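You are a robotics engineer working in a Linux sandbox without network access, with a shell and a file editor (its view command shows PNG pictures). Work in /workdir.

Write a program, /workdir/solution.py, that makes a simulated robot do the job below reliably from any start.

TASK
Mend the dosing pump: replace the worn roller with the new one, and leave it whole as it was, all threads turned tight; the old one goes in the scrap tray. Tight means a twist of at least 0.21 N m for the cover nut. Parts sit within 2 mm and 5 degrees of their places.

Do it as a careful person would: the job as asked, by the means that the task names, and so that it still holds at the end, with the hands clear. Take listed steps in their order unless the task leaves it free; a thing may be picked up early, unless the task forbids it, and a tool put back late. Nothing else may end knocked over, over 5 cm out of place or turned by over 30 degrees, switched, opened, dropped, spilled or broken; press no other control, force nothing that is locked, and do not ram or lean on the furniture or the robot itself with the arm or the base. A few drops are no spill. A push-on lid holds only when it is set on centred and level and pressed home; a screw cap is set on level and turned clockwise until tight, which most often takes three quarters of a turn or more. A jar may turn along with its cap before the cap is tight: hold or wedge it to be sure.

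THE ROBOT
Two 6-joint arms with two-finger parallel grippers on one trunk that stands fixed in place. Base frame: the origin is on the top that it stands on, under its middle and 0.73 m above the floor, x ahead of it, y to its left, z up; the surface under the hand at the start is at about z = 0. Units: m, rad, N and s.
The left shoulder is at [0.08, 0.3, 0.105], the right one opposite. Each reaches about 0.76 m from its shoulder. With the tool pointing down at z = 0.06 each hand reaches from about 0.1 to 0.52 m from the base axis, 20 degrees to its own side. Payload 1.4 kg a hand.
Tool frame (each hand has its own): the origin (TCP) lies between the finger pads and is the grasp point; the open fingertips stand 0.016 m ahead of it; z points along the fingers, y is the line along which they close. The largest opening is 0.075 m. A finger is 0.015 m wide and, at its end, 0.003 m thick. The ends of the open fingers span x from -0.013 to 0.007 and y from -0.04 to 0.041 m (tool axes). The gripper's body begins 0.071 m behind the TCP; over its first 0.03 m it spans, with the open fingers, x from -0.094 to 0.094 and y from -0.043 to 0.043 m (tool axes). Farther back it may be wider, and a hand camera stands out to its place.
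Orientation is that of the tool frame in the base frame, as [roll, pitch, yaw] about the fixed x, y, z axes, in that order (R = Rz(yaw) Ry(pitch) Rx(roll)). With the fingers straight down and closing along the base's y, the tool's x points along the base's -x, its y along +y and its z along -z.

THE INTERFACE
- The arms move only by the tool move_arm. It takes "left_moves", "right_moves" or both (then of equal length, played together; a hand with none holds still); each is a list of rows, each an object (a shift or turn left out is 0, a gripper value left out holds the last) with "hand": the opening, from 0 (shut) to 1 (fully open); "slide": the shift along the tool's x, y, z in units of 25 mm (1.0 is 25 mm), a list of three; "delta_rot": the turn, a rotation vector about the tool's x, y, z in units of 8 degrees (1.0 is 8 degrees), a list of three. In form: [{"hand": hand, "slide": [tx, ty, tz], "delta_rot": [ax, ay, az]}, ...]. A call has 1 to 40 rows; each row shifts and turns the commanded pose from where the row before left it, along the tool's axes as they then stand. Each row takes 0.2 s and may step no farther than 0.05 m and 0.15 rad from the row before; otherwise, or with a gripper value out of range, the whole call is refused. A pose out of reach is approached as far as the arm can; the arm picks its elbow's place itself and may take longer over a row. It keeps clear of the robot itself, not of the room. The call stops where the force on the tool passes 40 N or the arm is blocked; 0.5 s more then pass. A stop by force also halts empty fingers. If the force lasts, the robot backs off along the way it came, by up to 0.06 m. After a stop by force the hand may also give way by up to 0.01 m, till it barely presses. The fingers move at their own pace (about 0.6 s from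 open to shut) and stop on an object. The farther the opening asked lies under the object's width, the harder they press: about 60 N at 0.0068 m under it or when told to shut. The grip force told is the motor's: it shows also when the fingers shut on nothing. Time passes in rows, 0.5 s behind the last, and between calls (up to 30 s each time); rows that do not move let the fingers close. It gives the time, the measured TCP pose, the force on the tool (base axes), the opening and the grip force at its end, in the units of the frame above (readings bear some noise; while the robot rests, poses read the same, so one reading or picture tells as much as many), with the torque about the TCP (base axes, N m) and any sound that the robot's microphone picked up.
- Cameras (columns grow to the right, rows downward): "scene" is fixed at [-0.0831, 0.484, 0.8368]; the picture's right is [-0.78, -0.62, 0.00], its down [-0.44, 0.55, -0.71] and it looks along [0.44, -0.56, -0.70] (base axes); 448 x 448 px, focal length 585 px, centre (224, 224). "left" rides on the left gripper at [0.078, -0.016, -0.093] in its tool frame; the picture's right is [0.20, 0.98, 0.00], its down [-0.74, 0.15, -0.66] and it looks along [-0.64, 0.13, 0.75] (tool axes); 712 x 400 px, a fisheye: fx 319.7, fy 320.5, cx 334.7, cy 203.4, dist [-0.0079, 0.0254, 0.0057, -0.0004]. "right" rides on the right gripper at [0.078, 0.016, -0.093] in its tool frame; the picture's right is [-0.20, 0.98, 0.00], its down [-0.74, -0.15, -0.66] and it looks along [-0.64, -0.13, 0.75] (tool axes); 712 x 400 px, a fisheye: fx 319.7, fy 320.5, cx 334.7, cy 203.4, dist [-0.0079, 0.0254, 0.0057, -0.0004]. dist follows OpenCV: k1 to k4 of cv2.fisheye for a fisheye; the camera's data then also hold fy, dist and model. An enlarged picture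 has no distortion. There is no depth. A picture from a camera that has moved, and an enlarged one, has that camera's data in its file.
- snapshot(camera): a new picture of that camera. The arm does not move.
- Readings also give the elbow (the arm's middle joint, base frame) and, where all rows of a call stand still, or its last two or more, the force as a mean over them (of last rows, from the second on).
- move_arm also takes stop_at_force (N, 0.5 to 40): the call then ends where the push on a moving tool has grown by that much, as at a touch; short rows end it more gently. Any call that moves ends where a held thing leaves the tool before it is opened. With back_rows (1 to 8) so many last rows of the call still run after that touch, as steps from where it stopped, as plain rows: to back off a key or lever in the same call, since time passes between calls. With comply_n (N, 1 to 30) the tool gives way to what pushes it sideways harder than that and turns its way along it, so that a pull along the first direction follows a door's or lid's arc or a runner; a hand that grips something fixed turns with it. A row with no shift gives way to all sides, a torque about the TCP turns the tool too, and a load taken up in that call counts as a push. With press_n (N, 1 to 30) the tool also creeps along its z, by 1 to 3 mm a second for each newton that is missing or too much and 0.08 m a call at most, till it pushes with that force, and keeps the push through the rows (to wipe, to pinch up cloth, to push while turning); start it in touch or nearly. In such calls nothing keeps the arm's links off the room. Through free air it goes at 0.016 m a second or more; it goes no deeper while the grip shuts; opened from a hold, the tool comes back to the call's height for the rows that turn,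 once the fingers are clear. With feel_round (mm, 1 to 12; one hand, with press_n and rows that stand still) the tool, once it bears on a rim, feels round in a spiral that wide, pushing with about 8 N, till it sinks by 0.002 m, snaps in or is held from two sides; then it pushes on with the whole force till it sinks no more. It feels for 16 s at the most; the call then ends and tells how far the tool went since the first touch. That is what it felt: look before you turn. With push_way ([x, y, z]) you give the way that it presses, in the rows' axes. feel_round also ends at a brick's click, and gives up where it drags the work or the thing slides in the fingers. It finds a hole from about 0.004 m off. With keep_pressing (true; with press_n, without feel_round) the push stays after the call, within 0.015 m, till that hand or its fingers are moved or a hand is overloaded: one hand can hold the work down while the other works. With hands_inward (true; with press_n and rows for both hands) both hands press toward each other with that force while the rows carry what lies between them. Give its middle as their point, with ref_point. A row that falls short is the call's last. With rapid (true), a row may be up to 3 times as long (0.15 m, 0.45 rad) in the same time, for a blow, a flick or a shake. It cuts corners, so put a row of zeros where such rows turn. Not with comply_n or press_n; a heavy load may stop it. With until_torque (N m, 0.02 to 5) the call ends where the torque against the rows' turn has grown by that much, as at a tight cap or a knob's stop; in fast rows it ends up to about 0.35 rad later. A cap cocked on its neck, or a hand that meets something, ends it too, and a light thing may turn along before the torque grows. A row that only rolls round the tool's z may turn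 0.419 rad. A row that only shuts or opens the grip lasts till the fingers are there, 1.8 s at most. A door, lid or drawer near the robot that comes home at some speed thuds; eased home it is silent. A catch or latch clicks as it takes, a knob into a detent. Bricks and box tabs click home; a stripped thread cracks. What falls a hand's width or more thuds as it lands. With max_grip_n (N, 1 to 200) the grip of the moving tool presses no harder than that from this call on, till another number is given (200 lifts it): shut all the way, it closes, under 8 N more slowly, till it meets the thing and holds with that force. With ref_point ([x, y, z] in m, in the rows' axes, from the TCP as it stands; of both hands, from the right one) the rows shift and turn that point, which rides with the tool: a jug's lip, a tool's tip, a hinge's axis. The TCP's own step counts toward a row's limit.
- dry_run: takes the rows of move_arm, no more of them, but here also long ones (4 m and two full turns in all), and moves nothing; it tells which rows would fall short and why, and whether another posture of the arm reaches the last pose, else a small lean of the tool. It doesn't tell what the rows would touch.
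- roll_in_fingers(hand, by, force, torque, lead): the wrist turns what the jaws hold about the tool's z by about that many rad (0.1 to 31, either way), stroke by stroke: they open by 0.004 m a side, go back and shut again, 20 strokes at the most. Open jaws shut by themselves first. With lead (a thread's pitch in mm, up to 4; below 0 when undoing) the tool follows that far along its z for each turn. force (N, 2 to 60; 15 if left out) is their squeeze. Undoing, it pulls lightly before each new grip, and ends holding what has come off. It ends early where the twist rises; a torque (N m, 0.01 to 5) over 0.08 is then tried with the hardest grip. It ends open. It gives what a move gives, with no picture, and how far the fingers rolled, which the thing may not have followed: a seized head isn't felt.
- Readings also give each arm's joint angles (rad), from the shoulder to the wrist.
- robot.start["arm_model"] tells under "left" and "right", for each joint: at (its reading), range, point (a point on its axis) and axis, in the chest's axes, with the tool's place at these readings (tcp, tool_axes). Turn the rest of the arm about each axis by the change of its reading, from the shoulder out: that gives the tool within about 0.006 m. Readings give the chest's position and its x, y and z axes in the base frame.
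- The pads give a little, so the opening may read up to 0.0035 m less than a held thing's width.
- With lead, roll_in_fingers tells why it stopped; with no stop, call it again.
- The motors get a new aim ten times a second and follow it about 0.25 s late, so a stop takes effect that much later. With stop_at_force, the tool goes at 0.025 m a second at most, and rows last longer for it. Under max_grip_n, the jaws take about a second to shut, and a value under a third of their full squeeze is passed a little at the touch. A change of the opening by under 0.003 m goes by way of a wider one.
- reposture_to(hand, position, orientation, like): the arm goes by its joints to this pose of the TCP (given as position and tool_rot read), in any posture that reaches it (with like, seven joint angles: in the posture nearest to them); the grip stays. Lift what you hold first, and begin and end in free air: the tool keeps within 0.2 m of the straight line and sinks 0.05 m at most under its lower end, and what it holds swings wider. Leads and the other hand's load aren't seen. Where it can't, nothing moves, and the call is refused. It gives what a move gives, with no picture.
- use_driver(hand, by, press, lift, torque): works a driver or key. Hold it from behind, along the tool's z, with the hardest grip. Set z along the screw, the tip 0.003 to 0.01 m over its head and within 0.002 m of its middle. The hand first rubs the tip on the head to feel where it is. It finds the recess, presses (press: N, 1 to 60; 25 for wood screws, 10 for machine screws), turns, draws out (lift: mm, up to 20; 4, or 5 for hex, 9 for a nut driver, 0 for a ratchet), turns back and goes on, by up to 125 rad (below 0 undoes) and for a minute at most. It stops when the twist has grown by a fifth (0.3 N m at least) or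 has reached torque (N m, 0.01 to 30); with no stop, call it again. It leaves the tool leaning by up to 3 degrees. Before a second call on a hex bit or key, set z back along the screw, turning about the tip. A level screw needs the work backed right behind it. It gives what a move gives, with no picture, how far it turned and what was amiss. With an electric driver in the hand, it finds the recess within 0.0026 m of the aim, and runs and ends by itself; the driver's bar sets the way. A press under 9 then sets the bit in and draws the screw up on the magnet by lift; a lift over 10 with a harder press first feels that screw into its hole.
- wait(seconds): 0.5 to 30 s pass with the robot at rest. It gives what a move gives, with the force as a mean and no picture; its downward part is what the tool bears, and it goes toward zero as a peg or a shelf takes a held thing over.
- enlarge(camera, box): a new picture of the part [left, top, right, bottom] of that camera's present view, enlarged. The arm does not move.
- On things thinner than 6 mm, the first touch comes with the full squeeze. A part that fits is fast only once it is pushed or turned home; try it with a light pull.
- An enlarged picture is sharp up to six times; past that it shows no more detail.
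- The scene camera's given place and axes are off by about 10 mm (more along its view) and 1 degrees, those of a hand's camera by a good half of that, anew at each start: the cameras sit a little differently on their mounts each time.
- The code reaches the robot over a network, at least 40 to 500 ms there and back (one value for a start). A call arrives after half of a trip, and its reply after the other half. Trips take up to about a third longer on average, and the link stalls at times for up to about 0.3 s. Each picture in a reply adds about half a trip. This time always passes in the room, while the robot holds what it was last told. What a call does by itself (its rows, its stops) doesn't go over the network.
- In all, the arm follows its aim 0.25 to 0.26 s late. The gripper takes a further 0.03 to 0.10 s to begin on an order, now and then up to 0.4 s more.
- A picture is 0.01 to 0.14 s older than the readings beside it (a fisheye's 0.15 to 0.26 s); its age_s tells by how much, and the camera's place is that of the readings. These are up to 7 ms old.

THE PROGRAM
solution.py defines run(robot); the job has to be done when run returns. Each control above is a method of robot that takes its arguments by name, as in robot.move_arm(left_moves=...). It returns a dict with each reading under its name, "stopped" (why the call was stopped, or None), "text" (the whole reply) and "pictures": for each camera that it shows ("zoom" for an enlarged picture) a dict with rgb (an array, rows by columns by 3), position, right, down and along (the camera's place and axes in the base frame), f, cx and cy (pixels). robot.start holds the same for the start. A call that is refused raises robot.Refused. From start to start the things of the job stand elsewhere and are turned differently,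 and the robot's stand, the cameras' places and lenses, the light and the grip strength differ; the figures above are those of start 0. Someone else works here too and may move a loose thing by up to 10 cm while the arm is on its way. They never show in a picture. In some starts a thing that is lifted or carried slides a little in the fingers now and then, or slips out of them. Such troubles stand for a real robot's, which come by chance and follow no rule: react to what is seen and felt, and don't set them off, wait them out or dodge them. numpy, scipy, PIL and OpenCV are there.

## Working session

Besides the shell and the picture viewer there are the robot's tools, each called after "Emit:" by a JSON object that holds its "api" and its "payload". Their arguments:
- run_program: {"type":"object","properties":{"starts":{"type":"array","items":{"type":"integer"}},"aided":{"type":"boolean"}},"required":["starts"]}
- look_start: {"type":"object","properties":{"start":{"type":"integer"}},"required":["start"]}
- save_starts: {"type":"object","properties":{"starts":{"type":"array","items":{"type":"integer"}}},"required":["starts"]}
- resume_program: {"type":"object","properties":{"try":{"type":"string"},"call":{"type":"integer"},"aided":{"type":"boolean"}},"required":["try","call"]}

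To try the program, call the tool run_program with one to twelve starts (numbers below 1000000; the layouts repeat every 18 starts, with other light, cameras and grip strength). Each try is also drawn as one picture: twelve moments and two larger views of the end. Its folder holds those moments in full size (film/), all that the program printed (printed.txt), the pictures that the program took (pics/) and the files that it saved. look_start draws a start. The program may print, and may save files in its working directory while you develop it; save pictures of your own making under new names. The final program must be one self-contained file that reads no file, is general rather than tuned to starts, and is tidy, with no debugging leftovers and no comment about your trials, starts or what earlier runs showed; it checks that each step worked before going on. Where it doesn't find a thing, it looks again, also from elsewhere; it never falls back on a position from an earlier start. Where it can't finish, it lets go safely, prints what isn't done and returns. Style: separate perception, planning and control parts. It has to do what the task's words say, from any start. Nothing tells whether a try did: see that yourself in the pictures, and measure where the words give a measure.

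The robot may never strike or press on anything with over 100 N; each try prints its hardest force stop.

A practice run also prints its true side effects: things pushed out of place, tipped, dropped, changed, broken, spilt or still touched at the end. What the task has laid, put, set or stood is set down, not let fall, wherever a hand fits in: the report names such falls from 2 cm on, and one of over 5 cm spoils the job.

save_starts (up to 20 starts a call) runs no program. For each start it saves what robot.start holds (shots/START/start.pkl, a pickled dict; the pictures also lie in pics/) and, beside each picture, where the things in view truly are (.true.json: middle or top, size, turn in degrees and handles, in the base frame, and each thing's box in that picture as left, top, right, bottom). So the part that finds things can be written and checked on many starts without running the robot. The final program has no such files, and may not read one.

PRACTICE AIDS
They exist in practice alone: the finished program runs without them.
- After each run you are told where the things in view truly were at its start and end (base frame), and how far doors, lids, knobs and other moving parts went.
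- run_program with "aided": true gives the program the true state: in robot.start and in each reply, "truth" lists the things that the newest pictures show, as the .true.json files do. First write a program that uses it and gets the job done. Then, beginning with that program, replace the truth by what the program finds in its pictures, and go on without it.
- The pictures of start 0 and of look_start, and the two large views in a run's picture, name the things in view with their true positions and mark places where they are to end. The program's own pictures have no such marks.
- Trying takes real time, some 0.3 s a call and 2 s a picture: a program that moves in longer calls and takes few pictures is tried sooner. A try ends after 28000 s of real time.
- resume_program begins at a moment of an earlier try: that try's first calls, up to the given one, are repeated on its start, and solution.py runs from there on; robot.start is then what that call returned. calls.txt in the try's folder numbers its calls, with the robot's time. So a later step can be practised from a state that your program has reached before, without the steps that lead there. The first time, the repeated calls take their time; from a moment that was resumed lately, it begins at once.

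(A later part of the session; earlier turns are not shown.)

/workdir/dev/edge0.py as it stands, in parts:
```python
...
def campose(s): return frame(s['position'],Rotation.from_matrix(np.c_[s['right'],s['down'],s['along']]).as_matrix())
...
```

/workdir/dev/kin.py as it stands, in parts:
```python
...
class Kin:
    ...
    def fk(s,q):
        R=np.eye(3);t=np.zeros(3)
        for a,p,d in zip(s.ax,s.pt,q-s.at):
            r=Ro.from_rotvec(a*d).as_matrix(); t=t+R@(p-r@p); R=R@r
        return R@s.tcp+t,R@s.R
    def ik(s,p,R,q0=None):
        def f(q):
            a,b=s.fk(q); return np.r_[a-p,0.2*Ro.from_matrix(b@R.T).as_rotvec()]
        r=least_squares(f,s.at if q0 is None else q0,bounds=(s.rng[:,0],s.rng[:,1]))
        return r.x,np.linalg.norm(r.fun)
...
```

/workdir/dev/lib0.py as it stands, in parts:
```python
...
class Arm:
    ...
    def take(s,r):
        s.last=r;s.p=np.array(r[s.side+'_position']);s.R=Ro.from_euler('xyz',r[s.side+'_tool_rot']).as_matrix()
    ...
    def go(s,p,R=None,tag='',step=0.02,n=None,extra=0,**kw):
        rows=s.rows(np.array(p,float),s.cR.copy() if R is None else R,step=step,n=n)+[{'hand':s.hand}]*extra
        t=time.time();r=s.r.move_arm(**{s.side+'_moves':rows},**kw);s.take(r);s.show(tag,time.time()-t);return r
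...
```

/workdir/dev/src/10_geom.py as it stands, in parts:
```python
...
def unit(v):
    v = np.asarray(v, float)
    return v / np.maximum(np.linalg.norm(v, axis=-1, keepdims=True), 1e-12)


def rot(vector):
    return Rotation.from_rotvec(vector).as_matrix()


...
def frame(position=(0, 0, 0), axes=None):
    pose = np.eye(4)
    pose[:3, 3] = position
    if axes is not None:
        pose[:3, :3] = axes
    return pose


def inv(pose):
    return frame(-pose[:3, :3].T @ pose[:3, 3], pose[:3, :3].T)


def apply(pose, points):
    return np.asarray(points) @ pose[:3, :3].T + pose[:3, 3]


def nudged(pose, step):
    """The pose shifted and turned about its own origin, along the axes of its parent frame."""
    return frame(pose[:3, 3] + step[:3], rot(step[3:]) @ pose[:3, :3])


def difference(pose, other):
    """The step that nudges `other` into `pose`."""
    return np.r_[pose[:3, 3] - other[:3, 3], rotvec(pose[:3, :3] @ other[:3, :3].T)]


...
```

```bash
cd /workdir; cat > dev/kerr2.py <<'E'
exec(open('/workdir/dev/edge0.py').read())
import sys;sys.path.insert(0,'/workdir/dev')
from kin import Kin
D=pickle.load(open('dev/ba2.pkl','rb'))
for run,(c,S) in D.items():
    st=pickle.load(open(f'runs/{run}/shots.pkl','rb'))['start'];k=Kin(st,'right')
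    Q=np.array([k.ik(s['p'],s['R'])[0] for s in S]);dQ=np.diff(Q,axis=0,prepend=Q[:1]*0+k.at)
    F=lambda q:frame(*k.fk(q))
    M=np.array([inv(frame(s['p'],s['R']))@campose(s) for s in S]);m=frame(M.mean(0)[:3,3],Rotation.from_matrix(M.mean(0)[:3,:3]).as_matrix())
    def lever(q):
        T=F(q);h=apply(T,[0,0,-.11]);r=np.hypot(h[0]-.06,h[1]+.3);return np.array([0,r,r-.264*np.sin(q[1]),np.hypot(*T[:2,2])*.13,0,0])
    L=np.array([lever(q) for q in Q]);L-=L.mean(0)
    for mode in((0,0),(1,0),(0,1),(1,1)):
        def res(x):
            o=[]
            for q,s,l,dq in zip(Q,S,L,dQ):
                C=F(q+x[:6]+mode[0]*x[12:18]*np.clip(dq/.03,-1,1)+mode[1]*x[18:24]*l)@nudged(m,x[6:12]);d=difference(inv(frame(np.r_[x[24:26],0]+c)@s['C'])@C,np.eye(4))
                o.append(np.r_[(d[:3]+np.cross(d[3:],[0,0,.17]))*1e3,np.degrees(d[3:])*3]/.3)
            return np.r_[np.ravel(o),x[:6]/.05,x[6:9]/.005,x[9:12]/.01,x[12:18]/.01,x[18:24]/.1,x[24:]/.001]
        r=least_squares(res,np.zeros(26),x_scale=.01)
        E=r.fun[:-26].reshape(-1,6)*.3;E[:,3:]/=3;print(run,mode,'rms',E.std(0).round(2))
    print('dq deg',np.degrees(r.x[:6]).round(2),'mount',(r.x[6:9]*1e3).round(1),np.degrees(r.x[9:12]).round(2),'\nback mrad',(r.x[12:18]*1e3).round(1),'sag',r.x[18:24],r.x[24:])
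E
python3 dev/kerr2.py
```

```text
004_start9 (0, 0) rms [0.6  0.51 0.34 0.11 0.12 0.09]
004_start9 (1, 0) rms [0.32 0.47 0.33 0.1  0.09 0.06]
004_start9 (0, 1) rms [0.6  0.47 0.28 0.11 0.12 0.09]
004_start9 (1, 1) rms [0.3  0.42 0.27 0.1  0.1  0.06]
dq deg [-0.64  0.36  0.21  2.34 -1.32  0.67] mount [ 3.  -2.1  1.9] [-0.21 -0.55  0.1 ] 
back mrad [-2.5 -0.4 -0.3 -0.4 -0.8 -0.9] sag [-0.      0.0147  0.0671  0.0189  0.      0.    ] [-0.0061  0.0019]
004_start4 (0, 0) rms [0.54 0.69 0.31 0.16 0.15 0.15]
004_start4 (1, 0) rms [0.35 0.66 0.32 0.15 0.13 0.13]
004_start4 (0, 1) rms [0.53 0.66 0.3  0.15 0.15 0.15]
004_start4 (1, 1) rms [0.33 0.64 0.31 0.14 0.13 0.13]
dq deg [ 0.59  0.49  0.3   0.01  1.88 -0.9 ] mount [ 3.  -3.3  0.4] [ 0.31 -0.4   0.07] 
back mrad [-2.7 -0.4 -0.5 -0.5 -1.2 -0.8] sag [ 0.      0.0095  0.0712 -0.0151 -0.      0.    ] [ 0.002  -0.0023]
```

```bash
cd /workdir; cat > dev/src/20_chain.py <<'E'


class Chain:
    """Kinematics of one arm, from the model that the robot gives at the start."""

    USED = [0, 1, 3, 4, 5, 6]

    def __init__(self, start, side):
        model = start["arm_model"][side]
        chest = frame(start["chest position"], np.array(start["chest axes"]).T)
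        self.home = np.array(model["at"])[self.USED]
        self.low, self.high = np.array(model["range"])[self.USED].T
        self.points = apply(chest, np.array(model["point"])[self.USED])
        self.axes = unit(np.array(model["axis"])[self.USED] @ chest[:3, :3].T)
        self.tip = chest @ frame(model["tcp"], Rotation.from_matrix(np.array(model["tool_axes"]).T).as_matrix())

    def links(self, q):
        """A point on each joint's axis, the axes, and the tool's pose."""
        turns = rot(self.axes * (q - self.home)[:, None])
        pose, points, axes = np.eye(4), [], []
        for turn, point, axis in zip(turns, self.points, self.axes):
            points.append(apply(pose, point))
            axes.append(pose[:3, :3] @ axis)
            pose = pose @ frame(point - turn @ point, turn)
        return np.array(points), np.array(axes), pose @ self.tip

    def tool(self, q):
        return self.links(q)[2]

    def jacobian(self, q):
        points, axes, tool = self.links(q)
        return np.vstack([np.cross(axes, tool[:3, 3] - points).T, axes.T]), tool

    def solve(self, pose, seed, margin=0.0):
        """Joint angles near `seed` that give the pose, or None."""
        q = np.array(seed, float)
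        for _ in range(30):
            jacobian, tool = self.jacobian(q)
            error = difference(pose, tool)
            if np.abs(error).max() < 1e-5:
                inside = (q > self.low + margin).all() and (q < self.high - margin).all()
                return q if inside else None
            step = np.linalg.solve(jacobian.T @ jacobian + 1e-6 * np.eye(6), jacobian.T @ error)
            q = np.clip(q + step * min(1.0, 0.5 / np.abs(step).max()), self.low - 0.2, self.high + 0.2)
        return None
E
cat dev/src/10_geom.py dev/src/20_chain.py dev/lib0.py > solution.py; cat >> solution.py <<'E'
import sys
def run(robot):
    sys.stdout=open('log.txt','w')
    a=Arm(robot,'right');k=Chain(robot.start,'right')
    a.go(a.cp+[-0.05,0,0.03],pose(0,20),tag='up');a.go([0.26,-0.12,0.19],pose(20,20),tag='o');a.go([0.28,-0.2,0.10],pose(20,20),tag='o')
    Q=lambda:k.solve(frame(a.p,a.R),np.array(a.last['right_joint angles'])[k.USED],-1)
    def play(qs):
        rows=[]
        for q in qs:
            T=k.tool(q);rows+=a.rows(T[:3,3],T[:3,:3],n=1)
        a.take(robot.move_arm(right_moves=rows))
    qc=k.solve(frame(a.cp,a.cR),Q());q0=Q();J=k.jacobian(q0)[0]
    print('ramp')
    for s in [1]*14+[-1]*14:
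        qc=qc+s*np.array([3,4,5,4,3,3])*1e-3;play([qc]);print(((qc-Q())*1e3).round(1),((Q()-q0)*1e3).round(1),a.last['right_wrist_force'])
    rng=np.random.default_rng(0);lag=np.array([5,10,13,10,7,9])*1e-3
    way=np.sign(np.linalg.solve(J,[0,0,-1,0,0,0]));print('runup',way);trim=way*lag
    for t in range(5):
        g=q0+np.linalg.solve(J,np.r_[rng.uniform(-3e-3,3e-3,3),0,0,0])
        for it in range(3):
            e=g+trim;s=e-way*(2*lag+.012)
            play([s,s,e-way*.014,e-way*.007,e,e]);err=g-Q();print(t,(err*1e3).round(1),(J@err*1e3).round(1)[:3],(trim*1e3).round(1));trim=trim+err*.8
    print('dither');trim=np.zeros(6)
    for t in range(5):
        g=q0+np.linalg.solve(J,np.r_[rng.uniform(-3e-3,3e-3,3),0,0,0])
        for it in range(3):
            e=g+trim
            play([e+way*lag*f for f in np.repeat([2,-1.8,1.6,-1.45,1.3,-1.2,1.1,-1,.9,-.8,.6,0],2)]);err=g-Q();print(t,(err*1e3).round(1),(J@err*1e3).round(1)[:3],(trim*1e3).round(1));trim=trim+err*.8
    sys.stdout.flush()
E
```

```text
(no output)
```

Emit:
{"api": "run_program", "payload": {"starts": [9]}}

```text
start 9: the program ran to its end; ended at 146 s after 61 calls; force stops 0; side effects: none; picture: runs/005_start9/film.png
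truly, at the start (base frame, m): roller middle [0.22, 0.081, 0.012], turned 32.0 degrees; roller middle [0.345, -0.077, 0.061], turned -90.0 degrees; rotor disc middle [0.335, -0.06, 0.082], turned -90.0 degrees; pump cover middle [0.335, -0.06, 0.077], turned -90.0 degrees; cover nut middle [0.335, -0.06, 0.117], turned -90.0 degrees; worn roller middle [0.315, -0.06, 0.061], turned -90.0 degrees; scrap top [0.329, 0.12, 0.004], turned -86.0 degrees; waste cup middle [0.465, 0.27, 0.028], turned -90.0 degrees; assay plate middle [0.355, 0.265, 0.009], turned -90.0 degrees; dye vial middle [0.468, 0.34, 0.031], turned -90.0 degrees; plate cover middle [0.365, 0.352, 0.011], turned -90.0 degrees; swing arm middle [0.405, 0.45, 0.12], turned to 0.0 degrees (shut 0.0, open 90.0); plate gripper middle [0.235, 0.335, 0.062], turned 90.0 degrees; scrap tray middle [0.329, 0.12, 0.014], turned -86.0 degrees; pump leaflet middle [0.515, 0.011, 0.133], turned -90.0 degrees; deck leaflet middle [0.594, 0.582, 0.133], turned -90.0 degrees
truly, at the end (base frame, m): roller middle [0.22, 0.081, 0.012], turned 32.0 degrees; roller middle [0.345, -0.077, 0.061], turned -90.0 degrees; rotor disc middle [0.335, -0.06, 0.082], turned -90.0 degrees; pump cover middle [0.335, -0.06, 0.077], turned -90.0 degrees; cover nut middle [0.335, -0.06, 0.117], turned -90.0 degrees; worn roller middle [0.315, -0.06, 0.061], turned -90.0 degrees; scrap top [0.329, 0.12, 0.004], turned -86.0 degrees; waste cup middle [0.465, 0.27, 0.028], turned -90.0 degrees; assay plate middle [0.355, 0.265, 0.009], turned -90.0 degrees; dye vial middle [0.468, 0.34, 0.031], turned -90.0 degrees; plate cover middle [0.365, 0.352, 0.011], turned -90.0 degrees; swing arm middle [0.405, 0.45, 0.12], turned to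 0.0 degrees (shut 0.0, open 90.0); plate gripper middle [0.235, 0.335, 0.062], turned 90.0 degrees; scrap tray middle [0.329, 0.12, 0.014], turned -86.0 degrees; pump leaflet middle [0.515, 0.011, 0.133], turned -90.0 degrees; deck leaflet middle [0.594, 0.582, 0.133], turned -90.0 degrees
truly, parts that move: swing arm turns from 0 (shut) to 90 (open) degrees: 0 at the start, 0 to 0 on the way, 0 at the end
```

```bash
cd /workdir; cat runs/005_start9/log.txt | cut -c1-150 | tail -n +4
```

```text
ramp
[-3.9 -2.6  7.7 -2.1 -7.6 -5.1] [ 2.7 -1.3  5.8 -2.3  2.   0.7] [2.3, 1.5, 1.9]
[ 0.8  2.8  7.7  2.6 -2.5 -2.5] [ 1.  -2.8 10.8 -3.  -0.1  1.1] [1.0, 0.5, 1.2]
[-2.8  4.8  8.6  4.3 -3.9 -3.2] [ 7.6 -0.8 14.9 -0.7  4.3  4.7] [2.1, 0.1, 2.3]
[1.  7.6 7.2 7.9 0.  0.3] [ 6.8  0.4 21.3 -0.3  3.4  4.3] [0.7, -1.2, 1.7]
[4.1 3.7 6.6 8.6 5.2 4.8] [ 6.7  8.3 26.9  3.   1.2  2.7] [-1.2, -0.6, 0.0]
[6.6 7.4 8.2 9.1 7.7 7.2] [ 7.2  8.6 30.3  6.5  1.8  3.4] [0.4, -1.1, 1.0]
[ 0.3  3.9 12.5  8.5  2.6  5.7] [16.5 16.1 31.  11.1  9.9  7.9] [-0.2, -1.1, 1.4]
[0.6 3.7 7.3 5.3 1.3 3.6] [19.2 20.4 41.2 18.3 14.1 13. ] [-0.2, -1.7, 2.9]
[6.8 9.1 7.6 9.  7.3 8.6] [16.  19.  45.9 18.6 11.1 10.9] [-0.2, -0.2, 3.2]
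[2.3 4.9 9.8 7.1 5.1 3.9] [23.4 27.1 48.7 24.5 16.4 18.6] [-0.8, -0.7, 0.7]
[1.5 7.9 8.7 9.7 4.5 4.9] [27.3 28.2 54.8 25.9 19.9 20.7] [-1.4, -2.2, 0.7]
[2.3 2.8 9.  7.2 6.2 5.3] [29.5 37.2 59.6 32.4 21.2 23.2] [-0.9, -2.1, 1.8]
[ 1.7  6.4 10.4  6.6  3.9  7.4] [33.1 37.7 63.1 37.  26.5 24.1] [0.6, -0.5, 1.4]
[ 2.8  4.7  9.8 10.3  4.6  7.3] [35.  43.3 68.7 37.3 28.8 27.2] [0.7, -0.2, 2.0]
[ 0.2 -1.8  6.   5.7  1.7  3.7] [34.6 45.8 67.6 37.9 28.7 27.8] [0.4, -0.7, 0.1]
[-2.1 -5.9  1.5  1.3 -1.3  0.4] [33.9 46.  67.1 38.3 28.7 28.2] [-0.8, -0.9, -0.1]
[-1.3 -8.7 -4.  -2.  -1.1 -0.8] [30.1 44.7 67.6 37.6 25.5 26.3] [-0.7, 0.1, -1.7]
[ -2.3 -12.2  -8.2  -6.4  -5.2  -3.7] [28.  44.2 66.8 38.  26.6 26.3] [0.8, 1.9, -2.2]
[ -1.2 -10.2 -11.8  -8.2  -4.   -5.5] [24.  38.3 65.3 35.8 22.5 25. ] [-1.4, 0.2, -2.9]
[ -4.  -10.8 -11.7  -8.6  -5.8  -9.9] [23.8 34.8 60.2 32.2 21.2 26.5] [0.0, 0.1, -2.1]
[ -0.4 -12.1 -10.2 -11.5  -0.8   0.6] [17.2 32.1 53.8 31.1 13.2 13. ] [0.4, 1.7, -1.3]
[ -2.3  -9.2 -14.4  -7.1  -3.8  -3.8] [16.1 25.3 52.9 22.7 13.2 14.4] [-0.1, 1.2, -2.4]
[ -3.2  -9.3  -8.9 -10.1  -3.   -5.3] [13.9 21.3 42.4 21.7  9.5 12.9] [2.9, 1.6, 0.0]
[ -9.  -10.7  -8.9 -12.9  -9.1  -8.9] [16.8 18.8 37.4 20.5 12.5 13.5] [-2.3, -0.8, -4.1]
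[ -6.6 -13.   -7.6 -10.   -5.9  -2.5] [11.4 17.1 31.2 13.6  6.4  4. ] [2.8, 1.8, 0.3]
[ -5.3  -9.  -10.5 -12.7  -3.9  -4.9] [ 7.1  9.  29.  12.3  1.3  3.5] [3.2, 1.3, -0.2]
[ -5.6 -12.4 -11.1 -11.7  -7.5  -6.9] [ 4.4  8.4 24.6  7.3  1.9  2.4] [-0.3, -0.8, -2.1]
[ -4.9 -10.4 -14.7  -8.5  -4.   -4.1] [ 0.7  2.4 23.2  0.1 -4.6 -3.4] [-1.2, 0.2, -1.6]
runup [-1.  1.  1. -1.  0.  0.]
0 [ 0.1 -2.6 -4.7  2.3  0.8 -2. ] [0.7 0.1 1.9] [ -5.  10.  13. -10.   0.   0.]
0 [-3.1 -4.6  1.4 -0.8 -0.1 -1.2] [ 0.2 -0.8  0.6] [-4.9  7.9  9.3 -8.1  0.6 -1.6]
0 [ 1.7 -0.3  0.8 -2.4  0.  -0.4] [ 0.2  0.5 -0.1] [-7.5  4.2 10.4 -8.8  0.6 -2.5]
1 [-1.4  5.8 -4.7  2.8 -1.2  3.5] [ 0.5  0.2 -0. ] [ -6.1   3.9  11.  -10.8   0.6  -2.8]
1 [ 7.1 -1.   1.8 -1.6  1.8  4.8] [-0.7  1.5 -0.2] [-7.2  8.6  7.2 -8.6 -0.3 -0. ]
1 [-4.3 -2.1  0.9  1.1 -1.8  0.6] [-0.1 -0.9  0.2] [-1.6  7.8  8.7 -9.8  1.1  3.8]
2 [ 0.9  3.6 -0.8 -1.1 -2.2 -5.7] [ 0.2  0.5 -0.5] [-5.   6.1  9.3 -9.  -0.3  4.3]
2 [ 2.9  4.1 -3.5  1.5  0.1 -1.9] [0.2 0.8 0.1] [-4.3  9.   8.7 -9.8 -2.1 -0.2]
2 [-4.9 -3.7  2.5 -1.9 -1.   1.9] [ 0.2 -0.9  0.2] [-2.  12.3  5.9 -8.7 -2.  -1.8]
3 [ 5.4  1.4 -1.7  2.7  3.3  1.4] [-0.5  0.7  0.1] [ -5.9   9.3   7.9 -10.2  -2.8  -0.2]
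3 [-4.6 -4.2  3.  -0.8  0.3  0.3] [-0.  -1.3  0.1] [-1.5 10.4  6.6 -8.1 -0.2  0.9]
3 [-0.5  0.5  0.8 -3.2  0.3  0.4] [ 0.6  0.1 -0.2] [-5.3  7.1  9.  -8.8  0.1  1.1]
4 [ 5.5  1.3 -0.4  1.   0.   0.5] [-0.7  1.2 -0.2] [ -5.7   7.5   9.6 -11.4   0.3   1.4]
4 [-0.6  2.4 -2.   1.5 -0.3  2.4] [ 0.1  0.1 -0. ] [ -1.3   8.6   9.3 -10.5   0.3   1.8]
4 [ 0.4 -1.1  2.9 -1.8 -0.2  2.2] [-0.4  0.1 -0.5] [-1.7 10.5  7.7 -9.3  0.1  3.7]
dither
0 [-0.7  4.6 -3.4 -1.9  3.5  4.1] [1.4 0.  0. ] [0. 0. 0. 0. 0. 0.]
0 [-2.8 -0.6  1.2  3.3 -0.7 -0.7] [-0.8 -1.  -0.3] [-0.5  3.7 -2.7 -1.5  2.8  3.2]
0 [-2.2 -1.5  0.1 -1.  -3.8 -5.9] [ 0.3 -0.   0.4] [-2.8  3.2 -1.7  1.1  2.3  2.7]
1 [-0.1 -2.3  2.1 -2.1 -2.2 -3.9] [-0.1  0.1 -0. ] [-4.5  2.  -1.7  0.3 -0.8 -2. ]
1 [ 2.  -0.3  0.6 -2.2  1.5  3.7] [ 0.2  0.5 -0. ] [-4.6  0.2 -0.  -1.3 -2.5 -5.1]
1 [-1.2  1.5 -5.1  1.5 -0.2 -1.2] [1.  0.1 1.1] [-3.  -0.   0.5 -3.1 -1.3 -2.1]
2 [-0.1  3.1  0.7  1.4  0.5  2.9] [-0.5 -0.2 -0.9] [-3.9  1.2 -3.6 -1.9 -1.5 -3.1]
2 [-2.3 -2.1  0.9 -1.7  0.8  1.5] [ 0.4 -0.5  0.3] [-4.   3.7 -3.  -0.8 -1.1 -0.8]
2 [ 2.5  2.6  0.3 -0.7  2.   0.6] [-0.1  0.3 -0.6] [-5.9  1.9 -2.3 -2.2 -0.4  0.4]
3 [-0.5 -1.6 -1.6  1.  -1.7 -5.3] [ 0.2 -0.   0.8] [-3.9  4.  -2.1 -2.7  1.2  0.9]
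3 [ 0.4  0.7 -0.9 -1.7  0.9  2.2] [0.6 0.3 0.2] [-4.3  2.7 -3.4 -1.9 -0.2 -3.3]
3 [ 1.1  0.  -1.3  7.5  1.9  1.2] [-1.3 -0.6  0.1] [-4.   3.3 -4.1 -3.2  0.6 -1.6]
4 [-0.7 -1.6  0.3 -5.7  0.4 -0.8] [1.3 0.3 0.5] [-3.1  3.3 -5.2  2.8  2.1 -0.6]
4 [-2.   0.7  2.   2.1 -3.1 -1.8] [-0.9 -0.5 -0.8] [-3.6  2.  -4.9 -1.8  2.4 -1.3]
4 [-1.8 -1.8  2.9 -3.3 -2.4 -1.8] [ 0.1 -0.1 -0.3] [-5.3  2.5 -3.3 -0.1 -0.1 -2.7]
```

```bash
cd /workdir; cat dev/src/10_geom.py dev/src/20_chain.py dev/lib0.py > solution.py; cat >> solution.py <<'E'
import sys
def run(robot):
    sys.stdout=open('log.txt','w')
    a=Arm(robot,'right');k=Chain(robot.start,'right')
    a.go(a.cp+[-0.05,0,0.03],pose(0,20),tag='up');a.go([0.26,-0.12,0.19],pose(20,20),tag='o');a.go([0.28,-0.2,0.10],pose(20,20),tag='o')
    Q=lambda:np.array(a.last['right_joint angles'])[k.USED]
    def play(qs):
        rows=[]
        for q in qs:
            T=k.tool(q);rows+=a.rows(T[:3,3],T[:3,:3],n=1)
        a.take(robot.move_arm(right_moves=rows))
    qc=k.solve(frame(a.cp,a.cR),Q());q0=Q();J=k.jacobian(q0)[0]
    def sh(t): print(t,((qc-Q())*1e3).round(0),((Q()-q0)*1e3).round(0),(difference(frame(a.p,a.R),k.tool(Q()))*1e3).round(1))
    for s in [1]*10+[-1]*10:
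        qc=qc+s*np.array([3,4,5,4,3,3])*1e-3;play([qc]);sh('m')
        if s<0: a.take(robot.wait(seconds=1));sh(' ')
    sys.stdout.flush()
E
```

```text
(no output)
```

Emit:
{"api": "run_program", "payload": {"starts": [9], "aided": true}}

```text
start 9: the program ran to its end; ended at 43 s after 33 calls; force stops 0; side effects: none; picture: runs/006_start9/film.png
truly, at the start (base frame, m): roller middle [0.22, 0.081, 0.012], turned 32.0 degrees; roller middle [0.345, -0.077, 0.061], turned -90.0 degrees; rotor disc middle [0.335, -0.06, 0.082], turned -90.0 degrees; pump cover middle [0.335, -0.06, 0.077], turned -90.0 degrees; cover nut middle [0.335, -0.06, 0.117], turned -90.0 degrees; worn roller middle [0.315, -0.06, 0.061], turned -90.0 degrees; scrap top [0.329, 0.12, 0.004], turned -86.0 degrees; waste cup middle [0.465, 0.27, 0.028], turned -90.0 degrees; assay plate middle [0.355, 0.265, 0.009], turned -90.0 degrees; dye vial middle [0.468, 0.34, 0.031], turned -90.0 degrees; plate cover middle [0.365, 0.352, 0.011], turned -90.0 degrees; swing arm middle [0.405, 0.45, 0.12], turned to 0.0 degrees (shut 0.0, open 90.0); plate gripper middle [0.235, 0.335, 0.062], turned 90.0 degrees; scrap tray middle [0.329, 0.12, 0.014], turned -86.0 degrees; pump leaflet middle [0.515, 0.011, 0.133], turned -90.0 degrees; deck leaflet middle [0.594, 0.582, 0.133], turned -90.0 degrees
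truly, at the end (base frame, m): roller middle [0.22, 0.081, 0.012], turned 32.0 degrees; roller middle [0.345, -0.077, 0.061], turned -90.0 degrees; rotor disc middle [0.335, -0.06, 0.082], turned -90.0 degrees; pump cover middle [0.335, -0.06, 0.077], turned -90.0 degrees; cover nut middle [0.335, -0.06, 0.117], turned -90.0 degrees; worn roller middle [0.315, -0.06, 0.061], turned -90.0 degrees; scrap top [0.329, 0.12, 0.004], turned -86.0 degrees; waste cup middle [0.465, 0.27, 0.028], turned -90.0 degrees; assay plate middle [0.355, 0.265, 0.009], turned -90.0 degrees; dye vial middle [0.468, 0.34, 0.031], turned -90.0 degrees; plate cover middle [0.365, 0.352, 0.011], turned -90.0 degrees; swing arm middle [0.405, 0.45, 0.12], turned to 0.0 degrees (shut 0.0, open 90.0); plate gripper middle [0.235, 0.335, 0.062], turned 90.0 degrees; scrap tray middle [0.329, 0.12, 0.014], turned -86.0 degrees; pump leaflet middle [0.515, 0.011, 0.133], turned -90.0 degrees; deck leaflet middle [0.594, 0.582, 0.133], turned -90.0 degrees
truly, parts that move: swing arm turns from 0 (shut) to 90 (open) degrees: 0 at the start, 0 to 0 on the way, 0 at the end
```

```bash
cd /workdir; cat runs/006_start9/log.txt | cut -c1-150 | tail -n +4
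```

```text
m [-3. -1.  6. -2. -7. -5.] [ 2. -3.  5. -1.  2.  0.] [ 0.3  0.2  0.1 -0.5 -0.6  0.6]
m [ 2.  3.  8.  2. -2. -3.] [ 0. -3.  8. -1.  0.  1.] [-0.   0.1 -0.1 -0.5 -0.8  1.6]
m [-2.  6.  9.  5. -3. -2.] [ 7. -2. 12.  0.  4.  3.] [-0.3 -0.1 -0.4 -1.4  1.4 -0.5]
m [ 1. 10.  7.  7.  0.  1.] [ 7. -2. 19.  2.  4.  3.] [ 0.2  0.1 -0.4 -0.3  0.8 -0.5]
m [4. 3. 7. 7. 5. 4.] [ 7.  9. 24.  6.  2.  3.] [ 0.3  0.   0.1  0.7 -2.1  0.8]
m [7. 7. 9. 8. 6. 7.] [ 7.  9. 27.  9.  4.  3.] [-0.1  0.3 -0.1  1.7 -0.4  1.1]
m [ 3.  4. 12.  8.  4.  8.] [14. 16. 29. 13.  9.  5.] [ 0.   0.5  0.1 -0.2 -1.7  0.2]
m [-0.  5.  6.  6.  2.  4.] [20. 19. 40. 19. 14. 12.] [ 0.2 -0.2  0.1 -0.8 -0.  -1.1]
m [7. 9. 8. 8. 8. 9.] [16. 19. 43. 21. 11. 10.] [ 0.1 -0.1 -0.1 -0.3 -1.2 -0.3]
m [1. 6. 9. 7. 4. 2.] [25. 26. 47. 26. 18. 20.] [ 0.3 -0.1 -0.   0.4  0.1  0.9]
m [-2.  2.  4.  3. -1. -0.] [25. 26. 47. 26. 20. 19.] [0.3 0.2 0.1 0.5 0.4 1.9]
  [-2.  2.  4.  3. -1. -0.] [25. 26. 47. 26. 20. 19.] [0.2 0.2 0.1 0.5 0.4 1.9]
m [-3. -2. -1. -1. -2. -3.] [23. 26. 47. 26. 18. 19.] [0.4 0.1 0.2 0.6 0.2 1.9]
  [-3. -2. -1. -1. -2. -1.] [23. 26. 47. 26. 18. 17.] [ 0.4 -0.   0.2  1.1  0.3 -0. ]
m [-1. -6. -6. -5. -3. -4.] [18. 26. 47. 26. 16. 17.] [ 0.5  0.1  0.4  0.9 -2.1  1.8]
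  [-1. -6. -4. -5. -3. -4.] [18. 26. 45. 26. 16. 17.] [ 0.1 -0.2 -0.  -0.8 -0.7  1.5]
m [-4. -9. -9. -8. -6. -2.] [18. 25. 45. 25. 16. 12.] [-0.2 -0.2  0.1  0.2 -0.4 -0.3]
  [-4. -7. -9. -8. -6. -2.] [18. 23. 45. 25. 16. 12.] [-0.2 -0.2 -0.2 -0.7  1.4 -0.3]
m [ -3.  -7. -12. -10.  -6.  -5.] [14. 19. 43. 23. 13. 12.] [ 0.3  0.2 -0.2  0.8  0.5  1.2]
  [ -2.  -7. -10. -10.  -6.  -5.] [13. 19. 41. 23. 13. 12.] [-0.2  0.1 -0.7 -0.1  2.3  2.2]
m [ -1. -10. -12. -12.  -3.  -6.] [ 9. 18. 38. 21.  7. 10.] [ 0.4 -0.   0.4 -1.6 -2.1 -0.5]
  [ -1. -10. -10. -12.  -5.  -6.] [ 9. 18. 36. 21.  9. 10.] [-0.1 -0.1 -0.1 -0.7  0.5 -0. ]
m [ -2.  -5. -12. -11.  -5.  -6.] [ 7.  9. 33. 16.  6.  7.] [ 0.2  0.1 -0.1 -0.4  0.1  1.4]
  [ -2.  -7. -12.  -9.  -6.  -6.] [ 7. 11. 33. 14.  7.  7.] [ 0.   0.2  0.3  0.8 -0.4  0.7]
m [ -7. -11. -10. -12.  -9.  -9.] [ 9. 11. 26. 13.  7.  7.] [ 0.4 -0.2  0.2  0.4 -1.6  1.7]
  [ -7. -11. -10. -12.  -9.  -9.] [ 9. 11. 26. 13.  7.  7.] [ 0.5 -0.1  0.3  0.4 -1.6  1.7]
m [ -3. -11.  -9. -12.  -5.  -5.] [ 2.  7. 20.  9.  0.  0.] [ 0.1  0.1 -0.3 -1.4  0.1  0.4]
  [ -3. -11.  -8. -12.  -5.  -5.] [ 2.  7. 19.  9.  0.  0.] [ 0.5  0.1 -0.  -0.8 -1.8  1.4]
m [ -3. -12. -11. -13.  -3.  -6.] [-1.  4. 17.  6. -5. -2.] [ 0.4 -0.   0.4  1.4 -2.6 -0.9]
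  [ -3. -12.  -9. -13.  -3.  -8.] [-1.  4. 15.  6. -5.  0.] [ 0.2 -0.3 -0.1 -0.1 -1.  -1. ]
```

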